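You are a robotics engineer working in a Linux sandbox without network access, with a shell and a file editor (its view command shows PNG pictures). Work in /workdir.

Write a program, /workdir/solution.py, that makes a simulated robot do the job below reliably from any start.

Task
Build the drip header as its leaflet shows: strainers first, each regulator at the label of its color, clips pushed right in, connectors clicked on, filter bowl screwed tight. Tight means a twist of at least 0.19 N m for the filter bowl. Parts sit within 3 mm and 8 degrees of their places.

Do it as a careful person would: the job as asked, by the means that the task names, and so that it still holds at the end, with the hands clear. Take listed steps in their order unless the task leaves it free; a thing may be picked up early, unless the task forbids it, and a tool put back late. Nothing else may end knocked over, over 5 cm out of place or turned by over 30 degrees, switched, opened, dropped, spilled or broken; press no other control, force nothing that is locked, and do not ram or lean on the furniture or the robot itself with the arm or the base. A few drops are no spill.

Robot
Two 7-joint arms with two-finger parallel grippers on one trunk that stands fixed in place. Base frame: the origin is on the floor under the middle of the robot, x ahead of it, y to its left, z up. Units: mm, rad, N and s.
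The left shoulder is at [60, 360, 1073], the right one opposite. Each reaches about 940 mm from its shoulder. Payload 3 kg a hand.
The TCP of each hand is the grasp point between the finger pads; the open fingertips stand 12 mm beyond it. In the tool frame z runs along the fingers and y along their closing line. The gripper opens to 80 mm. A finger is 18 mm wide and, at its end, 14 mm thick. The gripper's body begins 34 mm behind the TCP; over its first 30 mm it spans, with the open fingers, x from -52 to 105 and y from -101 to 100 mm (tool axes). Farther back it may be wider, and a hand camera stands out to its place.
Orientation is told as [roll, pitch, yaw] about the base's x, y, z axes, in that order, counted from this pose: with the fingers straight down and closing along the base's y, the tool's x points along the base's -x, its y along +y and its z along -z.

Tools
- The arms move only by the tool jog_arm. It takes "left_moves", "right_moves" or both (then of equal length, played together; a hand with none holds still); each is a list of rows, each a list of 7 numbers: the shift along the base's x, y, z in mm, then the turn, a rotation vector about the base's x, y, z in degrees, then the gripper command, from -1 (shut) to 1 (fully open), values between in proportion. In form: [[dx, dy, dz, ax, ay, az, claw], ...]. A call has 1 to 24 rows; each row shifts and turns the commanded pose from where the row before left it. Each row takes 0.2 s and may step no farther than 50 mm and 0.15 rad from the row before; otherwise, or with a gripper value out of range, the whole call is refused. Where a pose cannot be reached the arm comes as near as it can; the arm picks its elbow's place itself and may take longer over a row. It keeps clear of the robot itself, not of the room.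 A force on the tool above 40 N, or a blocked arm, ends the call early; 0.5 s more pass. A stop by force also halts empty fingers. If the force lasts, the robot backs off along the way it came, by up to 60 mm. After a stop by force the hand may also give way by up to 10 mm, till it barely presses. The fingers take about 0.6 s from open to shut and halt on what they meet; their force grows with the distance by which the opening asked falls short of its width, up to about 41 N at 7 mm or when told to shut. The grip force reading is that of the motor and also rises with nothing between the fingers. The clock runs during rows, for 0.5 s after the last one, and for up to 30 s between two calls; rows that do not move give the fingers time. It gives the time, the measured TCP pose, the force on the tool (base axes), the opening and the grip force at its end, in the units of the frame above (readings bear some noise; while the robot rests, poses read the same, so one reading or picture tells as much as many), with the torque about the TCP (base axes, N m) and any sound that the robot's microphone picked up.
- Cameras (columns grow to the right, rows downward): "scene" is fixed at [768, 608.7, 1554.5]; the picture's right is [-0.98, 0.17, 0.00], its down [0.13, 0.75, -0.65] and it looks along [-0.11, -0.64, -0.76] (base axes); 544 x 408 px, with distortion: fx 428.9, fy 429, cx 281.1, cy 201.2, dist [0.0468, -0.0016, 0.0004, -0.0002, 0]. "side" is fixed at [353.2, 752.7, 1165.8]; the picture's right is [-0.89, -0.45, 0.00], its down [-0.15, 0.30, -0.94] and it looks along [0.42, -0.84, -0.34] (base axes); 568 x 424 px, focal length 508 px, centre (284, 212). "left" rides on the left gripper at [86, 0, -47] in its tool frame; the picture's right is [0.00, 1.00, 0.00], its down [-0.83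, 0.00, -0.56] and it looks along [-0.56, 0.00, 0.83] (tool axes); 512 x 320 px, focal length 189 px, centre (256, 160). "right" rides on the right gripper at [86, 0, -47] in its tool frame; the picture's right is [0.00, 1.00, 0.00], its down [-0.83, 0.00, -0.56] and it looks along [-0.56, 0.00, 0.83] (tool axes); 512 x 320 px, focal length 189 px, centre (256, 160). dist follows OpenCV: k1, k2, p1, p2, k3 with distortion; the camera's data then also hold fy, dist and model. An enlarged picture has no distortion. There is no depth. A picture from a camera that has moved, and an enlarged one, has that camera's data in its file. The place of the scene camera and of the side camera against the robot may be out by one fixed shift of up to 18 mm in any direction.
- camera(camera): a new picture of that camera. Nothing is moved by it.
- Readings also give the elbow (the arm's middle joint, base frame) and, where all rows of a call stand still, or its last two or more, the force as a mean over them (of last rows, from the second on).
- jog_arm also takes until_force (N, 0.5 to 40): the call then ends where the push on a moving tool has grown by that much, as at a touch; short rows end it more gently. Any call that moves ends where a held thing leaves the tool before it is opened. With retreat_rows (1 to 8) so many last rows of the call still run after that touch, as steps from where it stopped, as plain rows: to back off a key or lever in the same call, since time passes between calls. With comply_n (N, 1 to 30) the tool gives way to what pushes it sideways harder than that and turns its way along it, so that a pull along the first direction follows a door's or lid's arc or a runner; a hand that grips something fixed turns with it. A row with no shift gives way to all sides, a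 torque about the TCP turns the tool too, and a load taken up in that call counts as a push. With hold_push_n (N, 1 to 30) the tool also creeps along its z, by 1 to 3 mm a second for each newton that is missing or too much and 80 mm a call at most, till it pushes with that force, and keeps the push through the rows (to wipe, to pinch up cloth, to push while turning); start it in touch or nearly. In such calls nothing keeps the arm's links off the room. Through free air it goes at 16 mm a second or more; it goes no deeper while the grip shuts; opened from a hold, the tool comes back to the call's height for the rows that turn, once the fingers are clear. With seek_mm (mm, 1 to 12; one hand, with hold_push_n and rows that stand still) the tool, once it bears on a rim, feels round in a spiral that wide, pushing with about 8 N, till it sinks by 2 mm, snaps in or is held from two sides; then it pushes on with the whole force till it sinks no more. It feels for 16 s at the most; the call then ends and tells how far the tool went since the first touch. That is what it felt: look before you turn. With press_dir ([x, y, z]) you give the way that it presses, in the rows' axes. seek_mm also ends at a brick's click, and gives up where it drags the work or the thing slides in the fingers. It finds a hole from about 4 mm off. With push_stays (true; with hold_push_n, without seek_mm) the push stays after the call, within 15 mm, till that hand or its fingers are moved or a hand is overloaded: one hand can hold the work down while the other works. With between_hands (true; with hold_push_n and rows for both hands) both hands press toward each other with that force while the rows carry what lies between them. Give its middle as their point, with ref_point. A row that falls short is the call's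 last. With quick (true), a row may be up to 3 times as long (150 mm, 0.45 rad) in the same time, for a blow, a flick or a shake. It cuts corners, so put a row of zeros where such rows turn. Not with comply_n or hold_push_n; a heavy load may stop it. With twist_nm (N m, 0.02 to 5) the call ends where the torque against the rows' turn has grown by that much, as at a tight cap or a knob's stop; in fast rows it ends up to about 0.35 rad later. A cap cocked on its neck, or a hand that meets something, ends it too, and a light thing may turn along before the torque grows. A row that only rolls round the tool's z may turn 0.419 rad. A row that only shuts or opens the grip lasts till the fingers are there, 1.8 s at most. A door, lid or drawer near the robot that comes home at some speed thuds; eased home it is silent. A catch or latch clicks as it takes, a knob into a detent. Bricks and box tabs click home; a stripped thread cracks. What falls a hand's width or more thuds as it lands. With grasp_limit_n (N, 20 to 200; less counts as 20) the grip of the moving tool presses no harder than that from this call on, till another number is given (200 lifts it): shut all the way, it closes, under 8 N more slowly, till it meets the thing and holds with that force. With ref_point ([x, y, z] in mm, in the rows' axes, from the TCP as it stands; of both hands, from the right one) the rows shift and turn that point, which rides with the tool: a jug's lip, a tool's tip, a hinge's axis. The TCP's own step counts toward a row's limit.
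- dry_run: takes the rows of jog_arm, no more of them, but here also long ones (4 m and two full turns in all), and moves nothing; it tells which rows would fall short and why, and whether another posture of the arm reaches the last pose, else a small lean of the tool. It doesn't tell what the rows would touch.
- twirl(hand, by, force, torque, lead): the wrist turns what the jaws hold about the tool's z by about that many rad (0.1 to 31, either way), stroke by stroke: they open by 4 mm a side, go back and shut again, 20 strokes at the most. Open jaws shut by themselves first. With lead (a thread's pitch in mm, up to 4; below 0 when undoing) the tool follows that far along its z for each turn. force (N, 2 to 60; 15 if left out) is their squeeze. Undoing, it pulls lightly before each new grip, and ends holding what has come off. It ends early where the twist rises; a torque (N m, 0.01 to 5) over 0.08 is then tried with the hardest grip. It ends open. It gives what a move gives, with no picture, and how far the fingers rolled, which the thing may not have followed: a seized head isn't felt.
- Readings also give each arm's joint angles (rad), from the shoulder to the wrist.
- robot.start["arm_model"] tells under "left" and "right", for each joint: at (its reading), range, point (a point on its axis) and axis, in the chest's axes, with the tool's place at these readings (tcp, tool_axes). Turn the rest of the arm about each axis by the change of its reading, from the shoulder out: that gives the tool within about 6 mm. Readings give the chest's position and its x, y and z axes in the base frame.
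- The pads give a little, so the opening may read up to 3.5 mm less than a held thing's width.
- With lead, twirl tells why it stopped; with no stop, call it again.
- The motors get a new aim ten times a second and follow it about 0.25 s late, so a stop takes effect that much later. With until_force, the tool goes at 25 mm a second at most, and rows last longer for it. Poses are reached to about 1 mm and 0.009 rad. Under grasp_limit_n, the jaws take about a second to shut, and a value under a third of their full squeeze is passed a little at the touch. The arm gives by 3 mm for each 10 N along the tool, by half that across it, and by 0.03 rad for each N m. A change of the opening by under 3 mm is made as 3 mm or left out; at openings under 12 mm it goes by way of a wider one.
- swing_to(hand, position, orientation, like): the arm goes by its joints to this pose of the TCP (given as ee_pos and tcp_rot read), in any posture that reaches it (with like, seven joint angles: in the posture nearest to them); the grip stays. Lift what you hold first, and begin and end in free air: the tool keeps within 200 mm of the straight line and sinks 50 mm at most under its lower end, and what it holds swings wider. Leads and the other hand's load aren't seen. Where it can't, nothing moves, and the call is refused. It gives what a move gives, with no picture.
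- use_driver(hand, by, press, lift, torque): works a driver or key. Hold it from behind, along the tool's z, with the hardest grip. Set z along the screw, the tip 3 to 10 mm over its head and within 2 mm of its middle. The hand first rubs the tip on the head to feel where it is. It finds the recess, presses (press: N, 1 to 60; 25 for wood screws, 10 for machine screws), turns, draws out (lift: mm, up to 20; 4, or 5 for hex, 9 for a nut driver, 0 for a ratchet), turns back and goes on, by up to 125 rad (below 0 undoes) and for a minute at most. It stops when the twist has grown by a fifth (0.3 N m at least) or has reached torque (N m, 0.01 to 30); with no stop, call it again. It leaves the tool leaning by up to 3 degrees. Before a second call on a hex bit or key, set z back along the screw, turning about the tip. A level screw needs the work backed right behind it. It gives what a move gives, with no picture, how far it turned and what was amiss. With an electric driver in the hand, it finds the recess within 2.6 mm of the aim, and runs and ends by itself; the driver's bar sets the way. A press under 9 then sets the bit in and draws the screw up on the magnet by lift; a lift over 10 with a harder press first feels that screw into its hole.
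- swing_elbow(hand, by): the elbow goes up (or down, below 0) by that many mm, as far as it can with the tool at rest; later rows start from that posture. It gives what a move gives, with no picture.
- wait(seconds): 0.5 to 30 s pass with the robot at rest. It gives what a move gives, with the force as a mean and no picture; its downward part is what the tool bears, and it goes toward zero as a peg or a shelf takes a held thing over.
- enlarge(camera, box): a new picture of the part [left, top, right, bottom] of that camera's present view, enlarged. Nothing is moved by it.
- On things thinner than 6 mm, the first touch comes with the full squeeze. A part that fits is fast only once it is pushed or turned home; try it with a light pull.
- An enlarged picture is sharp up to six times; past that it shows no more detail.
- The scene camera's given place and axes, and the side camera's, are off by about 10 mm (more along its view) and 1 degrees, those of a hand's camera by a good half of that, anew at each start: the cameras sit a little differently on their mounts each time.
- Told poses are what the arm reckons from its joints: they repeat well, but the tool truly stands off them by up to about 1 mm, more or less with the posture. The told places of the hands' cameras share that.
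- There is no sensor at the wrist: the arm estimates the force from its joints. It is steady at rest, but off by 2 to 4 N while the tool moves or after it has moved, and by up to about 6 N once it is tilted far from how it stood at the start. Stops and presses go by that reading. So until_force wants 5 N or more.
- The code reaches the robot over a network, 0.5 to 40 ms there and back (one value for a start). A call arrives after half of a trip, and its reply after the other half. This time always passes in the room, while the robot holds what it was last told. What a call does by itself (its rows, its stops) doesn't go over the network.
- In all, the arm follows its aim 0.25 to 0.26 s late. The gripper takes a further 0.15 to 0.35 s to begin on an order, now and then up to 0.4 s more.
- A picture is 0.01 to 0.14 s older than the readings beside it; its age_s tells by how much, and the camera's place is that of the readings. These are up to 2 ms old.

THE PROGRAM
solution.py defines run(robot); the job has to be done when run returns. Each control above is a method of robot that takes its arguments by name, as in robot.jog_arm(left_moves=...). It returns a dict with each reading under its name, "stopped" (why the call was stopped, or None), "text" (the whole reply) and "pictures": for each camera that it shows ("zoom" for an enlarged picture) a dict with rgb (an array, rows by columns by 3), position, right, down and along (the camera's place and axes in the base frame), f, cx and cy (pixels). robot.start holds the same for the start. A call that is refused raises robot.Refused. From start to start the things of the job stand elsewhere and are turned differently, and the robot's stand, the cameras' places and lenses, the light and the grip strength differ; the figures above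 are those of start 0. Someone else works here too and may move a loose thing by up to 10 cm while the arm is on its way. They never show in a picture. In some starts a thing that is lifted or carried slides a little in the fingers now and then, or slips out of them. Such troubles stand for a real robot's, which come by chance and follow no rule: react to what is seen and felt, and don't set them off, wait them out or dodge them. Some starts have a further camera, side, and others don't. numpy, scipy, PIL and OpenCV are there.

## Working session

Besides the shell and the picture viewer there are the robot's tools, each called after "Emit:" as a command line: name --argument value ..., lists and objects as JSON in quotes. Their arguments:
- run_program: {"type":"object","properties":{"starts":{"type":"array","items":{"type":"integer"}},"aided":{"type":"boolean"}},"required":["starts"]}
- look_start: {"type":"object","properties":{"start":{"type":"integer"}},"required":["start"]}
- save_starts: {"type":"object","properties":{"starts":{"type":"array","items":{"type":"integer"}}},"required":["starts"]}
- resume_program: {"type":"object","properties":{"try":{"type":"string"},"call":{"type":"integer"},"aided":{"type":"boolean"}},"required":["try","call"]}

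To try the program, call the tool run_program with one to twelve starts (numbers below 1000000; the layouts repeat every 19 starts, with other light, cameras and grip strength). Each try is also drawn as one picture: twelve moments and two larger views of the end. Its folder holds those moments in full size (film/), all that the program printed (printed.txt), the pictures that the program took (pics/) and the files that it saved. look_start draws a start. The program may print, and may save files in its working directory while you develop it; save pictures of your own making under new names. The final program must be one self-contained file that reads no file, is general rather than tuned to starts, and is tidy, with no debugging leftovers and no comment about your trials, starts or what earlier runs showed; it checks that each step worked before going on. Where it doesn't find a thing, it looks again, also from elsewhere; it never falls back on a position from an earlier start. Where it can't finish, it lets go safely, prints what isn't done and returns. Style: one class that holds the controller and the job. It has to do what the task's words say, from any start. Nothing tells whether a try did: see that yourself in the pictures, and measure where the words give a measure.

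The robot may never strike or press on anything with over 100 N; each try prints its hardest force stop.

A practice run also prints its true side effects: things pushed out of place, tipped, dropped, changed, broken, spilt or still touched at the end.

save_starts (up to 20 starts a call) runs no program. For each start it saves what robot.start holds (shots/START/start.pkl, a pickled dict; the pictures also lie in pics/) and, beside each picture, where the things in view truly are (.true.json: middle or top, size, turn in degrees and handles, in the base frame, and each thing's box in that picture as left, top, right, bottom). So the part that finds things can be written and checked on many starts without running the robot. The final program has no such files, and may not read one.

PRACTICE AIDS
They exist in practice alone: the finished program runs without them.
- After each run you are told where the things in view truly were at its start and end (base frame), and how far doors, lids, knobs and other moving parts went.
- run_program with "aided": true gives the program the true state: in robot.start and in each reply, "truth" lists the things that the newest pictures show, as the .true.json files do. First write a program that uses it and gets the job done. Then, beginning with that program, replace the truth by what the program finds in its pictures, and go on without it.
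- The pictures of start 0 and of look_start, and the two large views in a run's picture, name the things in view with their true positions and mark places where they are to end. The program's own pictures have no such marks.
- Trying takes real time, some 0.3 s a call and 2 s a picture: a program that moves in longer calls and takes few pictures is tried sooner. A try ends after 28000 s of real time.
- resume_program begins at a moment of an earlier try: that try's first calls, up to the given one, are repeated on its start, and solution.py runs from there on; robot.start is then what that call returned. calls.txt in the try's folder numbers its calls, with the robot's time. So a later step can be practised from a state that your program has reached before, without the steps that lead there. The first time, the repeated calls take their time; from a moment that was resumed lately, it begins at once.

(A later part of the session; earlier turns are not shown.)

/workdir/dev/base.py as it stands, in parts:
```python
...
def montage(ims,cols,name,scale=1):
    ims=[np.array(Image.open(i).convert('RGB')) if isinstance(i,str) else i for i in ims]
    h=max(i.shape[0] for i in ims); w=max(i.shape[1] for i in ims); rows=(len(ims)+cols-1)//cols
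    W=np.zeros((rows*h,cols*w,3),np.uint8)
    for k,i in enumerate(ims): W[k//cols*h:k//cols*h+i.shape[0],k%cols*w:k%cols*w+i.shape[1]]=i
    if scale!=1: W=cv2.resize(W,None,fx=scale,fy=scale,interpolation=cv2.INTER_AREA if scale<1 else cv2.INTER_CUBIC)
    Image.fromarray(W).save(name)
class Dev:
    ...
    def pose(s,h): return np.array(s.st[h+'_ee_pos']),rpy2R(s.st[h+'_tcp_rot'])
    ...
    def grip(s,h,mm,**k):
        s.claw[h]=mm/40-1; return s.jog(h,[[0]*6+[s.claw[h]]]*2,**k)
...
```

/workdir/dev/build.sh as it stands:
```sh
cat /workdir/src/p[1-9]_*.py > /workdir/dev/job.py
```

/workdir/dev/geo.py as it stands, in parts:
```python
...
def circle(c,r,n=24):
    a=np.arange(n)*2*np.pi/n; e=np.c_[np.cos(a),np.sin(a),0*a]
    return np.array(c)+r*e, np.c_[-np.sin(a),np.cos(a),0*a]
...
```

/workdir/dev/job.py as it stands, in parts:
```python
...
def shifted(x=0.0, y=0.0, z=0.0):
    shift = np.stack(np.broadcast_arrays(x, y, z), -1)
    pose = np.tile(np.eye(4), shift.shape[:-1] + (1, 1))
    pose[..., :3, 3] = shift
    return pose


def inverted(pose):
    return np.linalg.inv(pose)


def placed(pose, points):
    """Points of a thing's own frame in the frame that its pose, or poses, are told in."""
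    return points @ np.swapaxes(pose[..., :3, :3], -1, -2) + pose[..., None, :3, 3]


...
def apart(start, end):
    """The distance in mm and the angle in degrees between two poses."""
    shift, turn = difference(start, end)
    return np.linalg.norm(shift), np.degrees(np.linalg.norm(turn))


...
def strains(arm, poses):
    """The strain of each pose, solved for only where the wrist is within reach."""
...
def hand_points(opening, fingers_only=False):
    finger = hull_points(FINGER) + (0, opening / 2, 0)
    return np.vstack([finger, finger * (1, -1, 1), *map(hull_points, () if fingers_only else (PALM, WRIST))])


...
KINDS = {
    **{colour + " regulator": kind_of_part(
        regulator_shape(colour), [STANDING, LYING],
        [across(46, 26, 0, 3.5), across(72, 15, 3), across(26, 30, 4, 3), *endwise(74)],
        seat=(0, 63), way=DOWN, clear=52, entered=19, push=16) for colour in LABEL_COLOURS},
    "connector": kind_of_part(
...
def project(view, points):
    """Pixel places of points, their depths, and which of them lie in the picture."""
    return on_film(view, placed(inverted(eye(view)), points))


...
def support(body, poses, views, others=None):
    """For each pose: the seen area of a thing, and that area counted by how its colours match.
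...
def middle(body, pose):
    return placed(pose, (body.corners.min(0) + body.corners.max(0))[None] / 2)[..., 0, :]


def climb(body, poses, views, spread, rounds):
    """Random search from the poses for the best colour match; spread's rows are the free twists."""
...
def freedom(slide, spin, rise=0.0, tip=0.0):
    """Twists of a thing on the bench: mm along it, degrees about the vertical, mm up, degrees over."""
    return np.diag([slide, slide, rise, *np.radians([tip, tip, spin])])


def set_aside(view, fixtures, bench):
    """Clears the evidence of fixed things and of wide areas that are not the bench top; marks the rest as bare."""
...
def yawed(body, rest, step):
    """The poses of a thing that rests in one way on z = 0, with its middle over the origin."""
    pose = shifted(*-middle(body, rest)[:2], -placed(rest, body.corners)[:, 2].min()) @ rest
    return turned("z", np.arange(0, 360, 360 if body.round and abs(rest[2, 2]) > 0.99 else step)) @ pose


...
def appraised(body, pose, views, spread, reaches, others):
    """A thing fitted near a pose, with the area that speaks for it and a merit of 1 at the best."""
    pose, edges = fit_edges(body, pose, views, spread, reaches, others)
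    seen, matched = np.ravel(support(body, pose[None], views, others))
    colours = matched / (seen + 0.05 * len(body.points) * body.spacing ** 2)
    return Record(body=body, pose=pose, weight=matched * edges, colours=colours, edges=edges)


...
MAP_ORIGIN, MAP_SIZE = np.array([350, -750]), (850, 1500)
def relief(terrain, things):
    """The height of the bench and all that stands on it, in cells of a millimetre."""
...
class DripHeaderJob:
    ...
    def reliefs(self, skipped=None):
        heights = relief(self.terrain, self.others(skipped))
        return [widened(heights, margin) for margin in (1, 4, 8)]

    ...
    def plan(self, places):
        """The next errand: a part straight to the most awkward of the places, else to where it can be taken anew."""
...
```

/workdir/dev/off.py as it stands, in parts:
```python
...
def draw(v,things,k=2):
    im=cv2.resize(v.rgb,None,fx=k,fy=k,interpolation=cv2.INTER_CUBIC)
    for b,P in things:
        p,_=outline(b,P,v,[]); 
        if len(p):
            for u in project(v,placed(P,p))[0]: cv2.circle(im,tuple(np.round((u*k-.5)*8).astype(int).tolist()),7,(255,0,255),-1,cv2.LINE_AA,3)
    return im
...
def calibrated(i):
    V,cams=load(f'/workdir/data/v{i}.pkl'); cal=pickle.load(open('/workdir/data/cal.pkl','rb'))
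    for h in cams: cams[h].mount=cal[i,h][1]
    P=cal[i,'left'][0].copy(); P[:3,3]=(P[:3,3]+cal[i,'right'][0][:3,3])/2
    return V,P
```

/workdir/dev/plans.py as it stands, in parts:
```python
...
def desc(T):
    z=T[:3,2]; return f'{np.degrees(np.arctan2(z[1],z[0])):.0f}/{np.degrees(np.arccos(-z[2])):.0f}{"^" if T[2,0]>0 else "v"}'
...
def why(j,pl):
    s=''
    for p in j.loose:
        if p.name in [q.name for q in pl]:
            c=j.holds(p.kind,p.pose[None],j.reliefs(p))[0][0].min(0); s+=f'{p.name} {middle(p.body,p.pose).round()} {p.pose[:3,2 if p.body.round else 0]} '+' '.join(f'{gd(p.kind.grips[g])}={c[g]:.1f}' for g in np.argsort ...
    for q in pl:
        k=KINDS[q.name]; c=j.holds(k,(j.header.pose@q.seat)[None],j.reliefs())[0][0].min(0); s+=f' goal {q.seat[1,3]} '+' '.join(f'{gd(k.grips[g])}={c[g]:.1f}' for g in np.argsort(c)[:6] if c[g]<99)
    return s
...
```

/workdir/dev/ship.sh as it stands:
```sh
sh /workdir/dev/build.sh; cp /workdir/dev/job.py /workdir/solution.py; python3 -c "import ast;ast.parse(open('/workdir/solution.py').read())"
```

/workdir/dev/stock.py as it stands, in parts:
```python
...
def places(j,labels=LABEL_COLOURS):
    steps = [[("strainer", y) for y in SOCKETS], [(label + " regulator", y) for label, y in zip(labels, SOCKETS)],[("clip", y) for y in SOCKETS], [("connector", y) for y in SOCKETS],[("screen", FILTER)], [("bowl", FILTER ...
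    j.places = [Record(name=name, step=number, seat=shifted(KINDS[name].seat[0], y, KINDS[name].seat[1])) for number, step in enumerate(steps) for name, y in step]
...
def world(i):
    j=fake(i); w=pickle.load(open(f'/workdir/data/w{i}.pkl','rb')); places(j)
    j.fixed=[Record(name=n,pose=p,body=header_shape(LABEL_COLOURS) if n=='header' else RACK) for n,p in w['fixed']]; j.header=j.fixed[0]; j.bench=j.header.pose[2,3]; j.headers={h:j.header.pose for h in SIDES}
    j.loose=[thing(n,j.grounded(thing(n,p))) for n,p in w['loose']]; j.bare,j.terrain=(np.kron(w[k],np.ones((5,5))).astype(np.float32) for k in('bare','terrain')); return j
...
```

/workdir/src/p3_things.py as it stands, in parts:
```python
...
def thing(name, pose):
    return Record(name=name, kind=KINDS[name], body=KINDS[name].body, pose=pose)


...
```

```bash
cd /workdir && cat > /tmp/w.py <<'EOF'
from plans import *
for i in map(int,sys.argv[1:]):
    j=world(i)
    for n in range(40):
        if not j.places: break
        pl=[p for p in j.places if p.step==j.places[0].step]
        e=j.plan(pl)
        if e.deed==j.drag:
            print(i,'DRAG',middle(e.part.body,e.part.pose).round(),e.part.pose[:3,:3].round(2).tolist(),'->',middle(e.part.body,e.target).round(), why(j,pl))
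            for p in j.loose+j.fixed: print('   ',p.name,middle(p.body,p.pose).round(), p.pose[:3,2].round(2), p.pose[:3,0].round(2))
            h=relief(j.terrain,j.fixed+j.loose)-j.bench; im=cv2.applyColorMap(np.uint8(np.clip(np.sqrt(np.maximum(h,0))*15,0,255)),cv2.COLORMAP_TURBO).copy(); im[(j.bare==0)&(h<1)]=0
            c=(middle(e.part.body,e.part.pose)[:2]-MAP_ORIGIN).astype(int); cv2.circle(im,(int(c[1]),int(c[0])),40,(255,255,255),1)
            cv2.imwrite(f'/tmp/w{i}.png',im[::-1,::-1][100:750])
        e.part.pose=e.target if e.deed==j.drag else e.drop@inverted(e.grip.pose)
        if e.place:
            j.places=[p for p in j.places if p is not e.place]; j.loose=[p for p in j.loose if p is not e.part]; e.part.pose=j.header.pose@e.place.seat; j.fixed.append(e.part)
EOF
(dev/py /tmp/w.py 1 > /tmp/o1 &  sleep 1; dev/py /tmp/w.py 5 > /tmp/o5; wait); cat /tmp/o1 /tmp/o5
```

```text
1 DRAG [ 749. -120.  749.] [[-0.16, -0.99, 0.0], [0.99, -0.16, 0.0], [0.0, 0.0, 1.0]] -> [685. -56. 749.] clip [ 749. -120.  749.] [-0.16  0.99  0.  ] ; goal -130.0 17:35^=0.1 17:45^=0.2 17:35v=0.3 17:45v=0.4 17:55^=0.5 17:55v=0.7
    connector [ 702. -299.  754.] [0.06 1.   0.  ] [ 0.  0. -1.]
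    connector [ 648. -239.  754.] [0.34 0.94 0.  ] [ 0.  0. -1.]
    connector [ 646. -170.  754.] [-0.65 -0.76  0.  ] [-0. -0. -1.]
    connector [ 703. -218.  762.] [0. 0. 1.] [ 0.99 -0.1   0.  ]
    screen [651. 231. 770.] [0. 0. 1.] [0.97 0.23 0.  ]
    bowl [915. 274. 766.] [-0.97  0.24  0.  ] [-0.  0. -1.]
    clip [ 749. -120.  749.] [0. 0. 1.] [-0.16  0.99  0.  ]
    header [820.   1. 784.] [0. 0. 1.] [ 1. -0.  0.]
    rack [ 804. -299.  748.] [0. 0. 1.] [1. 0. 0.]
    strainer [825. -20. 813.] [0. 0. 1.] [ 1. -0.  0.]
    strainer [ 825. -150.  813.] [0. 0. 1.] [ 1. -0.  0.]
    strainer [825.  45. 813.] [0. 0. 1.] [ 1. -0.  0.]
    strainer [825. -85. 813.] [0. 0. 1.] [ 1. -0.  0.]
    red regulator [825. -20. 840.] [0. 0. 1.] [ 1. -0.  0.]
    green regulator [825.  45. 840.] [0. 0. 1.] [ 1. -0.  0.]
    yellow regulator [825. -85. 840.] [0. 0. 1.] [ 1. -0.  0.]
    blue regulator [ 825. -150.  840.] [0. 0. 1.] [ 1. -0.  0.]
    clip [ 813. -150.  826.] [0. 0. 1.] [ 1. -0.  0.]
    clip [813. -20. 826.] [0. 0. 1.] [ 1. -0.  0.]
    clip [813.  45. 826.] [0. 0. 1.] [ 1. -0.  0.]
5 DRAG [682. 108. 749.] [[-0.78, -0.63, 0.0], [0.63, -0.78, 0.0], [0.0, 0.0, 1.0]] -> [592. 108. 749.] clip [682. 108. 749.] [-0.78  0.63  0.  ] ; goal -195.0 17:35^=0.1 17:20^=0.1 17:45^=0.2 17:35v=0.3 17:20v=0.4 17:45v=0.4
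    connector [ 585. -284.  754.] [-0.63  0.78  0.  ] [-0.  0. -1.]
    connector [ 636. -219.  754.] [-0. -1.  0.] [-0. -0. -1.]
    connector [ 631. -429.  754.] [ 0.81 -0.59  0.  ] [ 0. -0. -1.]
    connector [ 641. -121.  754.] [0.8 0.6 0. ] [ 0.  0. -1.]
    screen [729. 414. 770.] [0. 0. 1.] [0.99 0.14 0.  ]
    bowl [833. 304. 783.] [0. 0. 1.] [1.   0.01 0.  ]
    clip [682. 108. 749.] [0. 0. 1.] [-0.78  0.63  0.  ]
    header [770.   0. 784.] [0. 0. 1.] [ 1. -0.  0.]
    rack [ 755. -298.  748.] [0. 0. 1.] [ 1.   -0.02  0.  ]
    strainer [774. -21. 813.] [0. 0. 1.] [ 1. -0.  0.]
    strainer [774.  44. 813.] [0. 0. 1.] [ 1. -0.  0.]
    strainer [774. -86. 813.] [0. 0. 1.] [ 1. -0.  0.]
    strainer [ 774. -151.  813.] [0. 0. 1.] [ 1. -0.  0.]
    red regulator [774. -21. 840.] [0. 0. 1.] [ 1. -0.  0.]
    green regulator [774.  44. 840.] [0. 0. 1.] [ 1. -0.  0.]
    yellow regulator [774. -86. 840.] [0. 0. 1.] [ 1. -0.  0.]
    blue regulator [ 774. -151.  840.] [0. 0. 1.] [ 1. -0.  0.]
    clip [763.  44. 826.] [0. 0. 1.] [ 1. -0.  0.]
    clip [763. -21. 826.] [0. 0. 1.] [ 1. -0.  0.]
    clip [762. -86. 826.] [0. 0. 1.] [ 1. -0.  0.]
```

```bash
cd /workdir && cat > /tmp/w.py <<'EOF'
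from plans import *
k=KINDS['clip']
for g in k.grips:
    if g.opening-g.width>10: print(g.pose[:3,3].round(1),g.pose[:3,2].round(2),g.pose[:3,0].round(2),g.width,round(g.cost,1))
EOF
dev/py /tmp/w.py
```

```text
[-22.    0.   16.8] [-0.64  0.   -0.77] [ 0.77  0.   -0.64] 11.6 4.0
[-22.    0.   16.8] [-0.64  0.   -0.77] [-0.77  0.    0.64] 11.6 4.5
[-22.    0.   16.8] [-0.34  0.   -0.94] [ 0.94  0.   -0.34] 11.6 2.2
[-22.    0.   16.8] [-0.34  0.   -0.94] [-0.94  0.    0.34] 11.6 2.8
[-22.    0.   16.8] [ 0.  0. -1.] [1. 0. 0.] 11.6 1.0
[-22.    0.   16.8] [ 0.  0. -1.] [-1.  0.  0.] 11.6 1.5
[-22.    0.   16.8] [ 0.34  0.   -0.94] [0.94 0.   0.34] 11.6 0.2
[-22.    0.   16.8] [ 0.34  0.   -0.94] [-0.94  0.   -0.34] 11.6 0.8
[-22.    0.   16.8] [ 0.57  0.   -0.82] [0.82 0.   0.57] 11.6 0.0
[-22.    0.   16.8] [ 0.57  0.   -0.82] [-0.82  0.   -0.57] 11.6 0.5
[-22.    0.   16.8] [ 0.71  0.   -0.71] [0.71 0.   0.71] 11.6 0.0
[-22.    0.   16.8] [ 0.71  0.   -0.71] [-0.71  0.   -0.71] 11.6 0.5
[-22.    0.   16.8] [ 0.82  0.   -0.57] [0.57 0.   0.82] 11.6 0.1
[-22.    0.   16.8] [ 0.82  0.   -0.57] [-0.57  0.   -0.82] 11.6 0.6
[-22.    0.   16.8] [ 0.91  0.   -0.42] [0.42 0.   0.91] 11.6 0.4
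[-22.    0.   16.8] [ 0.91  0.   -0.42] [-0.42  0.   -0.91] 11.6 0.9
[-22.    0.   16.8] [ 1.  0. -0.] [0. 0. 1.] 11.6 0.4
[-22.    0.   16.8] [ 1.  0. -0.] [-0.  0. -1.] 11.6 0.9
[-22.    0.   16.8] [0.91 0.   0.42] [-0.42  0.    0.91] 11.6 0.4
[-22.    0.   16.8] [0.91 0.   0.42] [ 0.42  0.   -0.91] 11.6 0.9
[-22.    0.   16.8] [0.71 0.   0.71] [-0.71  0.    0.71] 11.6 0.4
[-22.    0.   16.8] [0.71 0.   0.71] [ 0.71  0.   -0.71] 11.6 0.9
[-12.    0.   18.5] [-0.64  0.   -0.77] [ 0.77  0.   -0.64] 11.6 8.0
[-12.    0.   18.5] [-0.64  0.   -0.77] [-0.77  0.    0.64] 11.6 8.5
[-12.    0.   18.5] [-0.34  0.   -0.94] [ 0.94  0.   -0.34] 11.6 6.2
[-12.    0.   18.5] [-0.34  0.   -0.94] [-0.94  0.    0.34] 11.6 6.8
[-12.    0.   18.5] [ 0.  0. -1.] [1. 0. 0.] 11.6 5.0
[-12.    0.   18.5] [ 0.  0. -1.] [-1.  0.  0.] 11.6 5.5
[-12.    0.   18.5] [ 0.34  0.   -0.94] [0.94 0.   0.34] 11.6 4.2
[-12.    0.   18.5] [ 0.34  0.   -0.94] [-0.94  0.   -0.34] 11.6 4.8
[-12.    0.   18.5] [ 0.57  0.   -0.82] [0.82 0.   0.57] 11.6 4.0
[-12.    0.   18.5] [ 0.57  0.   -0.82] [-0.82  0.   -0.57] 11.6 4.5
[-12.    0.   18.5] [ 0.71  0.   -0.71] [0.71 0.   0.71] 11.6 4.0
[-12.    0.   18.5] [ 0.71  0.   -0.71] [-0.71  0.   -0.71] 11.6 4.5
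[-12.    0.   18.5] [ 0.82  0.   -0.57] [0.57 0.   0.82] 11.6 4.1
[-12.    0.   18.5] [ 0.82  0.   -0.57] [-0.57  0.   -0.82] 11.6 4.6
[-12.    0.   18.5] [ 0.91  0.   -0.42] [0.42 0.   0.91] 11.6 4.4
[-12.    0.   18.5] [ 0.91  0.   -0.42] [-0.42  0.   -0.91] 11.6 4.9
[-12.    0.   18.5] [ 1.  0. -0.] [0. 0. 1.] 11.6 4.4
[-12.    0.   18.5] [ 1.  0. -0.] [-0.  0. -1.] 11.6 4.9
[-12.    0.   18.5] [0.91 0.   0.42] [-0.42  0.    0.91] 11.6 4.4
[-12.    0.   18.5] [0.91 0.   0.42] [ 0.42  0.   -0.91] 11.6 4.9
[-12.    0.   18.5] [0.71 0.   0.71] [-0.71  0.    0.71] 11.6 4.4
[-12.    0.   18.5] [0.71 0.   0.71] [ 0.71  0.   -0.71] 11.6 4.9
[-20.   0.   3.] [0. 0. 1.] [-1.  0.  0.] 11.6 4.4
[-20.   0.   3.] [0. 0. 1.] [ 1.  0. -0.] 11.6 4.9
[-16.7   0.   19. ] [-0.    0.64 -0.77] [ 0.   -0.77 -0.64] 23 9.0
[-16.7   0.   19. ] [-0.    0.64 -0.77] [-0.    0.77  0.64] 23 9.5
[-16.7   0.   19. ] [-0.    0.34 -0.94] [ 0.   -0.94 -0.34] 23 7.2
[-16.7   0.   19. ] [-0.    0.34 -0.94] [-0.    0.94  0.34] 23 7.8
[-16.7   0.   19. ] [ 0.  0. -1.] [ 0. -1.  0.] 23 6.0
[-16.7   0.   19. ] [ 0.  0. -1.] [-0.  1.  0.] 23 6.5
[-16.7   0.   19. ] [ 0.   -0.34 -0.94] [ 0.   -0.94  0.34] 23 5.2
[-16.7   0.   19. ] [ 0.   -0.34 -0.94] [-0.    0.94 -0.34] 23 5.8
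[-16.7   0.   19. ] [ 0.   -0.57 -0.82] [ 0.   -0.82  0.57] 23 5.0
[-16.7   0.   19. ] [ 0.   -0.57 -0.82] [-0.    0.82 -0.57] 23 5.5
[-16.7   0.   19. ] [ 0.   -0.71 -0.71] [ 0.   -0.71  0.71] 23 5.0
[-16.7   0.   19. ] [ 0.   -0.71 -0.71] [-0.    0.71 -0.71] 23 5.5
[-16.7   0.   19. ] [ 0.   -0.82 -0.57] [ 0.   -0.57  0.82] 23 5.1
[-16.7   0.   19. ] [ 0.   -0.82 -0.57] [-0.    0.57 -0.82] 23 5.6
[-16.7   0.   19. ] [ 0.   -0.91 -0.42] [ 0.   -0.42  0.91] 23 5.4
[-16.7   0.   19. ] [ 0.   -0.91 -0.42] [-0.    0.42 -0.91] 23 5.9
[-16.7   0.   19. ] [ 0. -1. -0.] [ 0. -0.  1.] 23 5.4
[-16.7   0.   19. ] [ 0. -1. -0.] [-0.  0. -1.] 23 5.9
[-16.7   0.   19. ] [ 0.   -0.91  0.42] [-0.    0.42  0.91] 23 5.4
[-16.7   0.   19. ] [ 0.   -0.91  0.42] [ 0.   -0.42 -0.91] 23 5.9
[-16.7   0.   19. ] [ 0.   -0.71  0.71] [-0.    0.71  0.71] 23 5.4
[-16.7   0.   19. ] [ 0.   -0.71  0.71] [ 0.   -0.71 -0.71] 23 5.9
[-16.7   0.   19. ] [-0.   -0.64 -0.77] [ 0.    0.77 -0.64] 23 9.0
[-16.7   0.   19. ] [-0.   -0.64 -0.77] [-0.   -0.77  0.64] 23 9.5
[-16.7   0.   19. ] [-0.   -0.34 -0.94] [ 0.    0.94 -0.34] 23 7.2
[-16.7   0.   19. ] [-0.   -0.34 -0.94] [-0.   -0.94  0.34] 23 7.8
[-16.7   0.   19. ] [ 0.  0. -1.] [0. 1. 0.] 23 6.0
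[-16.7   0.   19. ] [ 0.  0. -1.] [-0. -1.  0.] 23 6.5
[-16.7   0.   19. ] [ 0.    0.34 -0.94] [0.   0.94 0.34] 23 5.2
[-16.7   0.   19. ] [ 0.    0.34 -0.94] [-0.   -0.94 -0.34] 23 5.8
[-16.7   0.   19. ] [ 0.    0.57 -0.82] [0.   0.82 0.57] 23 5.0
[-16.7   0.   19. ] [ 0.    0.57 -0.82] [-0.   -0.82 -0.57] 23 5.5
[-16.7   0.   19. ] [ 0.    0.71 -0.71] [0.   0.71 0.71] 23 5.0
[-16.7   0.   19. ] [ 0.    0.71 -0.71] [-0.   -0.71 -0.71] 23 5.5
[-16.7   0.   19. ] [ 0.    0.82 -0.57] [0.   0.57 0.82] 23 5.1
[-16.7   0.   19. ] [ 0.    0.82 -0.57] [-0.   -0.57 -0.82] 23 5.6
[-16.7   0.   19. ] [ 0.    0.91 -0.42] [0.   0.42 0.91] 23 5.4
[-16.7   0.   19. ] [ 0.    0.91 -0.42] [-0.   -0.42 -0.91] 23 5.9
[-16.7   0.   19. ] [ 0.  1. -0.] [0. 0. 1.] 23 5.4
[-16.7   0.   19. ] [ 0.  1. -0.] [-0. -0. -1.] 23 5.9
[-16.7   0.   19. ] [0.   0.91 0.42] [-0.   -0.42  0.91] 23 5.4
[-16.7   0.   19. ] [0.   0.91 0.42] [ 0.    0.42 -0.91] 23 5.9
[-16.7   0.   19. ] [0.   0.71 0.71] [-0.   -0.71  0.71] 23 5.4
[-16.7   0.   19. ] [0.   0.71 0.71] [ 0.    0.71 -0.71] 23 5.9
[-16.7  -5.   19. ] [-0.    0.34 -0.94] [ 0.   -0.94 -0.34] 23 8.5
[-16.7  -5.   19. ] [-0.    0.34 -0.94] [-0.    0.94  0.34] 23 9.0
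[-16.7  -5.   19. ] [ 0.  0. -1.] [ 0. -1.  0.] 23 7.2
[-16.7  -5.   19. ] [ 0.  0. -1.] [-0.  1.  0.] 23 7.8
[-16.7  -5.   19. ] [ 0.   -0.34 -0.94] [ 0.   -0.94  0.34] 23 6.5
[-16.7  -5.   19. ] [ 0.   -0.34 -0.94] [-0.    0.94 -0.34] 23 7.0
[-16.7  -5.   19. ] [ 0.   -0.71 -0.71] [ 0.   -0.71  0.71] 23 6.3
[-16.7  -5.   19. ] [ 0.   -0.71 -0.71] [-0.    0.71 -0.71] 23 6.8
[-16.7  -5.   19. ] [ 0.   -0.82 -0.57] [ 0.   -0.57  0.82] 23 6.4
[-16.7  -5.   19. ] [ 0.   -0.82 -0.57] [-0.    0.57 -0.82] 23 6.9
[-16.7  -5.   19. ] [ 0.   -0.91 -0.42] [ 0.   -0.42  0.91] 23 6.6
[-16.7  -5.   19. ] [ 0.   -0.91 -0.42] [-0.    0.42 -0.91] 23 7.1
[-16.7  -5.   19. ] [ 0. -1. -0.] [ 0. -0.  1.] 23 6.6
[-16.7  -5.   19. ] [ 0. -1. -0.] [-0.  0. -1.] 23 7.1
[-16.7  -5.   19. ] [ 0.   -0.91  0.42] [-0.    0.42  0.91] 23 6.6
[-16.7  -5.   19. ] [ 0.   -0.91  0.42] [ 0.   -0.42 -0.91] 23 7.1
[-16.7  -5.   19. ] [ 0.   -0.71  0.71] [-0.    0.71  0.71] 23 6.6
[-16.7  -5.   19. ] [ 0.   -0.71  0.71] [ 0.   -0.71 -0.71] 23 7.1
[-16.7  -5.   19. ] [-0.   -0.64 -0.77] [ 0.    0.77 -0.64] 23 10.2
[-16.7  -5.   19. ] [-0.   -0.64 -0.77] [-0.   -0.77  0.64] 23 10.8
[-16.7  -5.   19. ] [-0.   -0.34 -0.94] [ 0.    0.94 -0.34] 23 8.5
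[-16.7  -5.   19. ] [-0.   -0.34 -0.94] [-0.   -0.94  0.34] 23 9.0
[-16.7  -5.   19. ] [ 0.  0. -1.] [0. 1. 0.] 23 7.2
[-16.7  -5.   19. ] [ 0.  0. -1.] [-0. -1.  0.] 23 7.8
[-16.7  -5.   19. ] [ 0.    0.34 -0.94] [0.   0.94 0.34] 23 6.5
[-16.7  -5.   19. ] [ 0.    0.34 -0.94] [-0.   -0.94 -0.34] 23 7.0
[-16.7  -5.   19. ] [ 0.    0.71 -0.71] [0.   0.71 0.71] 23 6.3
[-16.7  -5.   19. ] [ 0.    0.71 -0.71] [-0.   -0.71 -0.71] 23 6.8
[-16.7  -5.   19. ] [ 0.    0.82 -0.57] [0.   0.57 0.82] 23 6.4
[-16.7  -5.   19. ] [ 0.    0.82 -0.57] [-0.   -0.57 -0.82] 23 6.9
[-16.7  -5.   19. ] [ 0.    0.91 -0.42] [0.   0.42 0.91] 23 6.6
[-16.7  -5.   19. ] [ 0.    0.91 -0.42] [-0.   -0.42 -0.91] 23 7.1
[-16.7  -5.   19. ] [ 0.  1. -0.] [0. 0. 1.] 23 6.6
[-16.7  -5.   19. ] [ 0.  1. -0.] [-0. -0. -1.] 23 7.1
[-16.7  -5.   19. ] [0.   0.91 0.42] [-0.   -0.42  0.91] 23 6.6
[-16.7  -5.   19. ] [0.   0.91 0.42] [ 0.    0.42 -0.91] 23 7.1
[-16.7  -5.   19. ] [0.   0.71 0.71] [-0.   -0.71  0.71] 23 6.6
[-16.7  -5.   19. ] [0.   0.71 0.71] [ 0.    0.71 -0.71] 23 7.1
[-16.7   5.   19. ] [-0.    0.64 -0.77] [ 0.   -0.77 -0.64] 23 10.2
[-16.7   5.   19. ] [-0.    0.64 -0.77] [-0.    0.77  0.64] 23 10.8
[-16.7   5.   19. ] [-0.    0.34 -0.94] [ 0.   -0.94 -0.34] 23 8.5
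[-16.7   5.   19. ] [-0.    0.34 -0.94] [-0.    0.94  0.34] 23 9.0
[-16.7   5.   19. ] [ 0.  0. -1.] [ 0. -1.  0.] 23 7.2
[-16.7   5.   19. ] [ 0.  0. -1.] [-0.  1.  0.] 23 7.8
[-16.7   5.   19. ] [ 0.   -0.34 -0.94] [ 0.   -0.94  0.34] 23 6.5
[-16.7   5.   19. ] [ 0.   -0.34 -0.94] [-0.    0.94 -0.34] 23 7.0
[-16.7   5.   19. ] [ 0.   -0.57 -0.82] [ 0.   -0.82  0.57] 23 6.3
[-16.7   5.   19. ] [ 0.   -0.57 -0.82] [-0.    0.82 -0.57] 23 6.8
[-16.7   5.   19. ] [ 0.   -0.71 -0.71] [ 0.   -0.71  0.71] 23 6.3
[-16.7   5.   19. ] [ 0.   -0.71 -0.71] [-0.    0.71 -0.71] 23 6.8
[-16.7   5.   19. ] [ 0.   -0.82 -0.57] [ 0.   -0.57  0.82] 23 6.4
[-16.7   5.   19. ] [ 0.   -0.82 -0.57] [-0.    0.57 -0.82] 23 6.9
[-16.7   5.   19. ] [ 0.   -0.91 -0.42] [ 0.   -0.42  0.91] 23 6.6
[-16.7   5.   19. ] [ 0.   -0.91 -0.42] [-0.    0.42 -0.91] 23 7.1
[-16.7   5.   19. ] [ 0. -1. -0.] [ 0. -0.  1.] 23 6.6
[-16.7   5.   19. ] [ 0. -1. -0.] [-0.  0. -1.] 23 7.1
[-16.7   5.   19. ] [ 0.   -0.91  0.42] [-0.    0.42  0.91] 23 6.6
[-16.7   5.   19. ] [ 0.   -0.91  0.42] [ 0.   -0.42 -0.91] 23 7.1
[-16.7   5.   19. ] [ 0.   -0.71  0.71] [-0.    0.71  0.71] 23 6.6
[-16.7   5.   19. ] [ 0.   -0.71  0.71] [ 0.   -0.71 -0.71] 23 7.1
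[-16.7   5.   19. ] [-0.   -0.34 -0.94] [ 0.    0.94 -0.34] 23 8.5
[-16.7   5.   19. ] [-0.   -0.34 -0.94] [-0.   -0.94  0.34] 23 9.0
[-16.7   5.   19. ] [ 0.  0. -1.] [0. 1. 0.] 23 7.2
[-16.7   5.   19. ] [ 0.  0. -1.] [-0. -1.  0.] 23 7.8
[-16.7   5.   19. ] [ 0.    0.34 -0.94] [0.   0.94 0.34] 23 6.5
[-16.7   5.   19. ] [ 0.    0.34 -0.94] [-0.   -0.94 -0.34] 23 7.0
[-16.7   5.   19. ] [ 0.    0.71 -0.71] [0.   0.71 0.71] 23 6.3
[-16.7   5.   19. ] [ 0.    0.71 -0.71] [-0.   -0.71 -0.71] 23 6.8
[-16.7   5.   19. ] [ 0.    0.82 -0.57] [0.   0.57 0.82] 23 6.4
[-16.7   5.   19. ] [ 0.    0.82 -0.57] [-0.   -0.57 -0.82] 23 6.9
[-16.7   5.   19. ] [ 0.    0.91 -0.42] [0.   0.42 0.91] 23 6.6
[-16.7   5.   19. ] [ 0.    0.91 -0.42] [-0.   -0.42 -0.91] 23 7.1
[-16.7   5.   19. ] [ 0.  1. -0.] [0. 0. 1.] 23 6.6
[-16.7   5.   19. ] [ 0.  1. -0.] [-0. -0. -1.] 23 7.1
[-16.7   5.   19. ] [0.   0.91 0.42] [-0.   -0.42  0.91] 23 6.6
[-16.7   5.   19. ] [0.   0.91 0.42] [ 0.    0.42 -0.91] 23 7.1
[-16.7   5.   19. ] [0.   0.71 0.71] [-0.   -0.71  0.71] 23 6.6
[-16.7   5.   19. ] [0.   0.71 0.71] [ 0.    0.71 -0.71] 23 7.1
[-16.7 -10.   15. ] [ 0. -1. -0.] [ 0. -0.  1.] 23 7.9
[-16.7 -10.   15. ] [ 0. -1. -0.] [-0.  0. -1.] 23 8.4
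[-16.7 -10.   15. ] [ 0.  1. -0.] [0. 0. 1.] 23 7.9
[-16.7 -10.   15. ] [ 0.  1. -0.] [-0. -0. -1.] 23 8.4
[-16.7  10.   15. ] [ 0. -1. -0.] [ 0. -0.  1.] 23 7.9
[-16.7  10.   15. ] [ 0. -1. -0.] [-0.  0. -1.] 23 8.4
[-16.7  10.   15. ] [ 0.  1. -0.] [0. 0. 1.] 23 7.9
[-16.7  10.   15. ] [ 0.  1. -0.] [-0. -0. -1.] 23 8.4
```

View /tmp/w5.png

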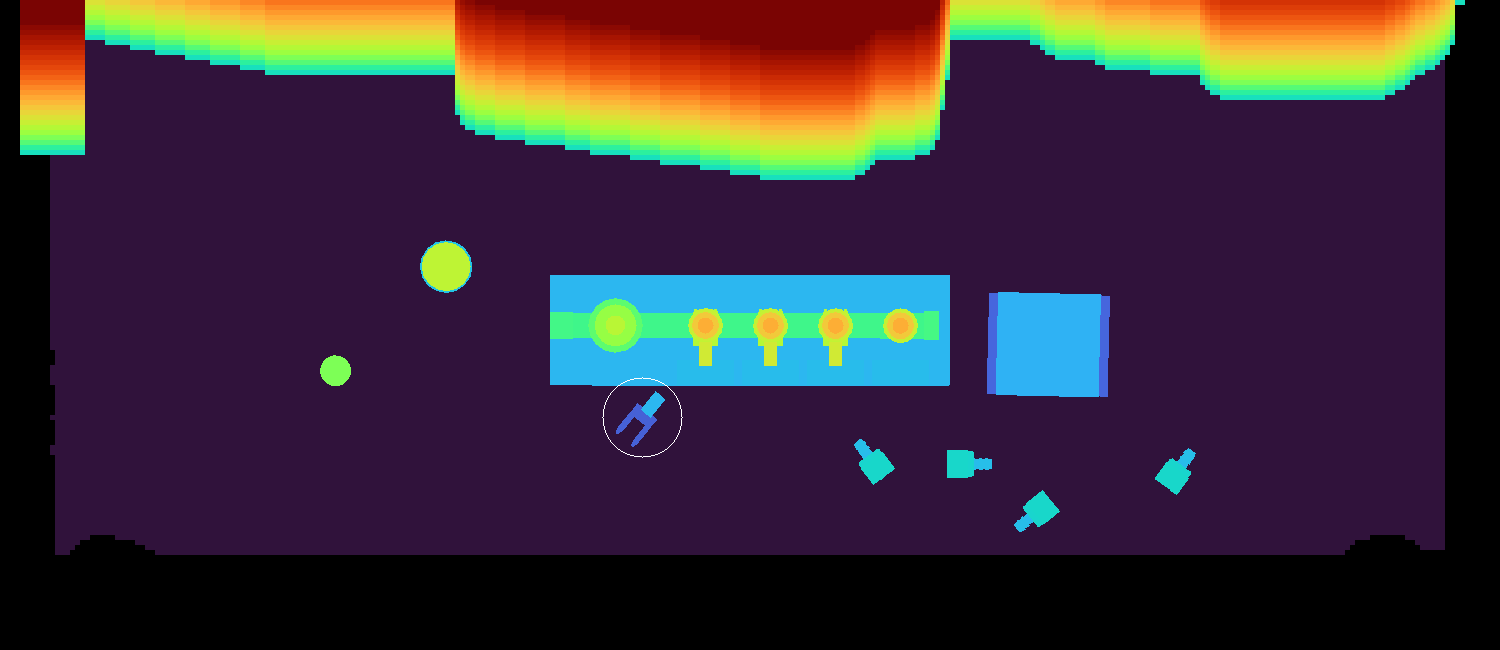

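```bash
cd /workdir && time dev/py dev/plans.py 0 2 3 4 6 7 8 9 10 11 12 13 16 17 18 2>&1 | tail -40; sh dev/ship.sh
```

```text
0 41s conne*set_down r 9.4 w27 -13/25^>-60/25^ | bowl*set_down l 11.1 w52 -31/25v>-150/25v | stroke left -5/20v -85/20v
2 36s clip*set_down r 3.2 w12 0/0v>0/0v | bowl*set_down l 3.0 w48 -13/0v>-30/0v | stroke left 120/20^ 40/20^
3 41s conne*set_down r 8.6 w44 7/10v>-120/0^ | stroke left -5/20v -85/20v
4 40s clip*set_down r 8.4 w23 0/0v>0/0v | bowl*set_down l 3.5 w48 -168/0v>180/0v | stroke left -5/20v -85/20v
6 35s clip*set_down l 7.3 w23 -11/35^>120/35^ | stroke left -5/20v -85/20v
7 39s yello*set_down r 9.4 w74 -19/10^>-30/20v | 
  FAIL clip [ 977. -209.  749.] [-0.1  1.   0. ] ; goal -130.0 17:35^=0.1 17:45^=0.2 17:35v=0.3 17:45v=0.5 17:55^=0.5 17:55v=0.7
 | stroke left -5/20v -85/20v
8 30s clip*set_down l 6.9 w12 44/40^>-150/40^ | stroke left -5/20v -85/20v
9 42s clip*set_down r 7.9 w12 -41/40^>-120/40^ | conne*set_down l 16.5 w44 -36/40^>-60/0v | stroke left -5/20v -85/20v
/workdir/dev/plans.py:3: RuntimeWarning: invalid value encountered in arccos
  z=T[:3,2]; return f'{np.degrees(np.arctan2(z[1],z[0])):.0f}/{np.degrees(np.arccos(-z[2])):.0f}{"^" if T[2,0]>0 else "v"}'
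10 33s clip*set_down l 4.2 w12 0/0v>0/nanv | 
  FAIL clip [ 974. -238.  748.] [-0.17  0.99  0.  ] ; goal -195.0 17:35^=0.1 17:20^=0.1 17:45^=0.2 17:35v=0.3 17:20v=0.4 17:45v=0.4
 | stroke left -5/20v -85/20v
11 31s clip*set_down r 7.3 w23 7/35^>-60/35^ | clip*set_down r 7.4 w23 -9/35^>30/35^ | stroke left -5/20v -85/20v
12 38s green*set_down r 2.1 w26 7/35^>150/35^ | conne*set_down r 6.0 w44 -7/0^>-150/0^ | yello*set_down r 7.2 w15 68/0v>150/0v | clip*set_down l 3.1 w12 0/0v>0/0v | clip*set_down r 7.4 w23 6/20^>-120/20^ | conne*set_down r 3.1 w27 120/0v>60/0v | stroke left -5/20v -85/20v
13 28s stroke left -5/20v -85/20v
16 31s red r*set_down r 14.0 w30 67/0v>180/0v | 
  FAIL clip [972. -85. 749.] [-0.03  1.    0.  ] ; goal -195.0 17:35^=0.1 17:45^=0.2 17:35v=0.3 17:45v=0.4 17:55^=0.5 17:55v=0.7
 | stroke left -5/20v -85/20v
17 27s bowl*set_down l 3.0 w48 116/0v>-30/0v | stroke left 120/20^ 40/20^
18 32s bowl*set_down l 7.6 w52 -56/45^>60/45^ | stroke left -5/20v -85/20v
real	4m37.645s
user	8m24.947s
sys	0m14.370s
```

```bash
cd /workdir && grep -n -A12 "def clip_spots\|\"clip\":" /tmp/src_v1/p3_things.py | head -50; cat > /tmp/w.py <<'EOF'
from plans import *
for i in (7,10,16):
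    j=world(i)
    for pl in j.places:
        if pl.step<2: j.fixed.append(thing(pl.name,j.header.pose@pl.seat))
    j.loose=[p for p in j.loose if p.name in('clip','connector','screen','bowl')]
    p=max([p for p in j.loose if p.name=='clip'],key=lambda p:p.pose[0,3]); R=j.reliefs(p)
    print(i,p.pose[:3,3].round(),j.header.pose[:3,3].round(),[ (q.name,middle(q.body,q.pose).round()) for q in j.loose if q is not p and apart(q.pose,p.pose)[0]<150])
    for g in p.kind.grips:
        T=p.pose@g.pose
        if g.opening-g.width<10 and abs(T[2,1])<0.15 and T[2,2]<-.3 and T[2,0]>-0.01 and T[0,2]>0.3:
            pts=hand_points(g.opening); W=placed(T,pts); c=np.int32(W[:,:2]-MAP_ORIGIN); d=R[0][c[:,0],c[:,1]]-W[:,2]
            print('  ',g.pose[:3,3].round(),desc(T),'strain',strains(j.arms['right'],T[None]).round(1),'overlap',d.max().round(1),pts[d.argmax()].round(),W[d.argmax()].round())
EOF
dev/py /tmp/w.py
```

```text
103:    "clip": kind_of_part(
104-        clip_shape(), [STANDING],
105-        [(shifted(-22, 0, 16.8), 11.6, 0, GRIP_TILTS), (shifted(-16.7, 0, 20) @ turned("z", 90), 23, 5, GRIP_TILTS)],
106-        seat=(-12, 77.2), way=AHEAD, clear=42, entered=24, push=22),
107-    "strainer": kind_of_part(
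108-        shape(lathed((0, 16.3, 9.85, 9.85, "mesh"), (16.3, 17.6, 7.9, 7.9, "white"),
109-                     (17.6, 54.5, 3.4, 3.4, "white"), (54.5, 58.2, 3.4, 1.6, "white")), 3), [STANDING, LYING],
110-        [across(55, 6.6, 0), across(55, 6.6, 2, 7), across(9, 19.6, 3, 7)],
111-        seat=(0, 44), way=DOWN, clear=55, entered=10, short=6),
112-}
113-
114-
115-def thing(name, pose):
7 [ 977. -209.  758.] [775.  -5. 741.] []
   [-17.   0.  19.] 6/65^ strain [inf] overlap 84.0 [ -37.  -46. -208.] [ 771. -201.  794.]
   [-17.   0.  19.] 6/45^ strain [inf] overlap 43.7 [  9. -29.  12.] [ 991. -196.  737.]
   [-17.  -5.  19.] 6/65^ strain [inf] overlap 96.9 [ -43.  -39. -190.] [ 780. -207.  781.]
   [-17.  -5.  19.] 6/45^ strain [inf] overlap 16.4 [-9. 16. 12.] [ 977. -242.  724.]
   [-17.   5.  19.] 6/65^ strain [inf] overlap 91.4 [ -44.  -39. -206.] [ 776. -207.  786.]
   [-17.   5.  19.] 6/45^ strain [inf] overlap 53.7 [  9. -29.  12.] [ 995. -195.  737.]
10 [ 974. -238.  757.] [775.  45. 740.] []
   [-17.   0.  19.] 10/65^ strain [inf] overlap 53.7 [ -8. -29.  12.] [ 979. -224.  726.]
   [-17.   0.  19.] 10/45^ strain [inf] overlap 54.6 [  8. -29.  12.] [ 985. -223.  735.]
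   [-17.  -5.  19.] 10/65^ strain [inf] overlap 42.0 [  5. -29.  12.] [ 980. -224.  738.]
   [-17.  -5.  19.] 10/45^ strain [inf] overlap 44.6 [  8. -29.  12.] [ 980. -224.  735.]
   [-17.   5.  19.] 10/65^ strain [inf] overlap 63.7 [ -8. -29.  12.] [ 984. -224.  726.]
   [-17.   5.  19.] 10/45^ strain [inf] overlap 66.0 [  6. -27.  12.] [ 989. -225.  734.]
16 [972. -85. 758.] [775.  45. 740.] []
   [-17.   0.  19.] 2/65^ strain [inf] overlap 93.5 [ -54.  -19. -178.] [788. -88. 766.]
   [-17.   0.  19.] 2/45^ strain [inf] overlap 36.4 [  5. -29.  12.] [984. -72. 734.]
   [-17.  -5.  19.] 2/65^ strain [inf] overlap 111.8 [ -54.  -19. -178.] [783. -88. 766.]
   [-17.  -5.  19.] 2/45^ strain [inf] overlap 31.8 [ -55.  -22. -206.] [783. -85. 846.]
   [-17.   5.  19.] 2/65^ strain [inf] overlap 105.0 [ -56.  -16. -199.] [773. -92. 772.]
   [-17.   5.  19.] 2/45^ strain [inf] overlap 46.4 [  5. -29.  12.] [989. -72. 734.]
```

```bash
cd /workdir && cat dev/off.py | head -40; cat > /tmp/w.py <<'EOF'
from stock import *
for i in range(19):
    j=world(i)
    print(i,[(p.name[:4],middle(p.body,p.pose).round().tolist(),round(p.pose[2,2],2)) for p in j.loose if (p.name=='clip' and p.pose[2,2]<0.97) or p.name in('bowl',) or (p.name in ('screen','strainer') and p.pose[2,2]<0.97)])
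EOF
dev/py /tmp/w.py
```

```text
import sys,time,pickle,json; sys.path.insert(0,'/workdir/dev')
from job import *
import job
from base import montage
np.set_printoptions(precision=2,suppress=True,linewidth=170)
def load(path):
    cams={h:Record(mount=TOLD_MOUNT.copy(),tint=None) for h in SIDES}
    V=[Record(**v) for v in pickle.load(open(path,'rb'))]
    for v in V:
        v.camera=cams[v.hand]; v.smooth=cv2.GaussianBlur(v.rgb.astype(np.float32),(0,0),.7)
        v.own_hand=[Record(body=FINGER,pose=v.tool@turned('z',a)@shifted(y=40)) for a in(0,180)]+[Record(body=PALM,pose=v.tool)]; v.open=~np.any([silhouette(v,e.body.pieces,e.pose,1) for e in v.own_hand],0)
    for h in cams: cams[h].tint=bench_tint([v for v in V if v.hand==h][:6])
    for v in V: v.evidence=colour_evidence(v)
    return V,cams
PAL=np.array([(110,150,190),(0,255,255),(255,255,255),(0,0,0),(90,90,120),(150,80,40),(240,190,130),(255,255,0),(255,0,0),(0,200,0),(0,0,255)],np.uint8)
def classes(v):
    e=v.evidence[...,:11]; im=PAL[e.argmax(2)]; im[e.max(2)<=0]=(255,0,255); return im
def draw(v,things,k=2):
    im=cv2.resize(v.rgb,None,fx=k,fy=k,interpolation=cv2.INTER_CUBIC)
    for b,P in things:
        p,_=outline(b,P,v,[]); 
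        if len(p):
            for u in project(v,placed(P,p))[0]: cv2.circle(im,tuple(np.round((u*k-.5)*8).astype(int).tolist()),7,(255,0,255),-1,cv2.LINE_AA,3)
    return im
def truth(i):
    T={}
    for c in('scene','side','left','right'):
        import glob
        for f in glob.glob(f'/workdir/shots/{i}/**/*{c}*.true.json',recursive=True):
            d=json.load(open(f)); d=d['things'] if isinstance(d,dict) else d
            for t in d: T[t['name'],tuple(t['centre'])]=t
    return list(T.values())
def calibrated(i):
    V,cams=load(f'/workdir/data/v{i}.pkl'); cal=pickle.load(open('/workdir/data/cal.pkl','rb'))
    for h in cams: cams[h].mount=cal[i,h][1]
    P=cal[i,'left'][0].copy(); P[:3,3]=(P[:3,3]+cal[i,'right'][0][:3,3])/2
    return V,P
0 [('bowl', [928.0, 257.0, 766.0], np.float64(0.0))]
1 [('bowl', [915.0, 274.0, 766.0], np.float64(0.0))]
2 [('bowl', [812.0, 446.0, 766.0], np.float64(0.0))]
3 [('bowl', [784.0, 148.0, 766.0], np.float64(0.0))]
4 [('bowl', [811.0, 199.0, 766.0], np.float64(0.0))]
5 [('bowl', [833.0, 304.0, 783.0], np.float64(1.0))]
6 [('bowl', [771.0, 261.0, 766.0], np.float64(0.0))]
7 [('bowl', [815.0, 229.0, 783.0], np.float64(1.0)), ('clip', [977.0, -209.0, 749.0], np.float64(-1.0))]
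8 [('bowl', [875.0, 342.0, 766.0], np.float64(0.0))]
9 [('bowl', [774.0, 276.0, 765.0], np.float64(0.0))]
10 [('bowl', [764.0, 271.0, 782.0], np.float64(1.0)), ('clip', [974.0, -238.0, 748.0], np.float64(-1.0))]
11 [('bowl', [825.0, 266.0, 782.0], np.float64(1.0))]
12 [('bowl', [841.0, 407.0, 782.0], np.float64(1.0))]
13 [('bowl', [769.0, 249.0, 783.0], np.float64(1.0))]
14 [('bowl', [867.0, 299.0, 765.0], np.float64(0.0))]
15 [('bowl', [913.0, 367.0, 766.0], np.float64(0.0))]
16 [('bowl', [846.0, 273.0, 766.0], np.float64(0.0)), ('clip', [972.0, -85.0, 749.0], np.float64(-1.0))]
17 [('bowl', [808.0, 365.0, 765.0], np.float64(0.0))]
18 [('bowl', [901.0, 158.0, 766.0], np.float64(0.0))]
```

```bash
cd /workdir && cat > /tmp/w.py <<'EOF'
from stock import *
from dumps import crop
ims=[]
for i in (7,10,16,4):
    j=world(i); V,P=calibrated(i); V=V[:12]
    for v in V: set_aside(v,j.fixed,j.bench)
    p=max([p for p in j.loose if p.name=='clip'],key=lambda p:p.pose[0,3]); c=middle(p.body,p.pose)
    oth=[q for q in j.fixed+j.loose if q is not p]
    vs=[v for v in V if project(v,c[None])[2][0]]
    print(i,c,len(vs))
    row=[]
    for rest in p.kind.rests:
        W=yawed(p.body,rest,20); xs,ys=[a.ravel() for a in np.meshgrid(np.arange(-14,15,4.8),np.arange(-14,15,4.8))]
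        poses=np.concatenate([shifted(c[0]+xs,c[1]+ys,j.bench)@w for w in W]); s,m=support(p.body,poses,V)
        st=climb(p.body,poses[[m.argmax()]],V,freedom(3,10),6); f=appraised(p.body,st,V,freedom(3,4,2),(3,2,1.5,1),oth)
        print('   ',round(rest[2,2],2),m.max().round(),middle(p.body,f.pose).round(),f.pose[:3,0].round(2),round(f.weight),round(f.colours,2),round(f.edges,2))
        if abs(rest[2,2])>.9:
            v=vs[-1]; im=draw(v,[(p.body,f.pose)],5); u=(project(v,c[None])[0][0]*5).astype(int); im=np.pad(im,((150,150),(150,150),(0,0))); row.append(im[u[1]+30:u[1]+270,u[0]:u[0]+300])
    im=draw(v,[],5); im=np.pad(im,((150,150),(150,150),(0,0))); row.append(im[u[1]+30:u[1]+270,u[0]:u[0]+300])
    ims+=row
montage(ims,3,'/tmp/a.png')
EOF
dev/py /tmp/w.py
```

```text
7 [ 976.95 -209.32  749.37] 3
    1.0 1716.0 [ 981. -209.  749.] [0.14 0.99 0.  ] 336 0.53 0.21
    -0.42 1875.0 [ 980. -209.  749.] [0.1 1.  0. ] 504 0.59 0.28
    -0.42 1711.0 [ 972. -212.  749.] [-0.54  0.84  0.  ] 380 0.68 0.24
    -1.0 1851.0 [ 977. -209.  750.] [-0.1   0.99  0.  ] 883 0.6 0.5
10 [ 973.67 -237.62  748.43] 3
    1.0 1778.0 [ 979. -243.  750.] [ 0.49 -0.87  0.  ] 436 0.58 0.26
    -0.42 1846.0 [ 978. -237.  747.] [-0.02  1.    0.  ] 553 0.61 0.31
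    -0.42 1809.0 [ 970. -240.  750.] [-0.53  0.85  0.  ] 453 0.78 0.26
    -1.0 1879.0 [ 974. -235.  748.] [-0.17  0.99  0.  ] 800 0.63 0.44
16 [972.28 -84.94 749.19] 3
    1.0 1738.0 [978. -86. 749.] [0.22 0.98 0.  ] 456 0.61 0.26
    -0.42 1927.0 [977. -86. 747.] [0.17 0.99 0.  ] 500 0.62 0.28
    -0.42 1687.0 [968. -86. 751.] [-0.44  0.9   0.  ] 436 0.74 0.27
    -1.0 1800.0 [972. -85. 751.] [-0.03  1.    0.  ] 832 0.6 0.48
4 [ 669.12 -199.15  748.56] 6
    1.0 3178.0 [ 669. -199.  749.] [0.1  0.99 0.  ] 2636 0.73 0.77
    -0.42 1728.0 [ 669. -197.  749.] [0.14 0.99 0.  ] 679 0.47 0.38
    -0.42 2016.0 [ 669. -197.  748.] [0.11 0.99 0.  ] 597 0.45 0.28
    -1.0 1761.0 [ 669. -199.  750.] [0.07 1.   0.  ] 956 0.45 0.51
```

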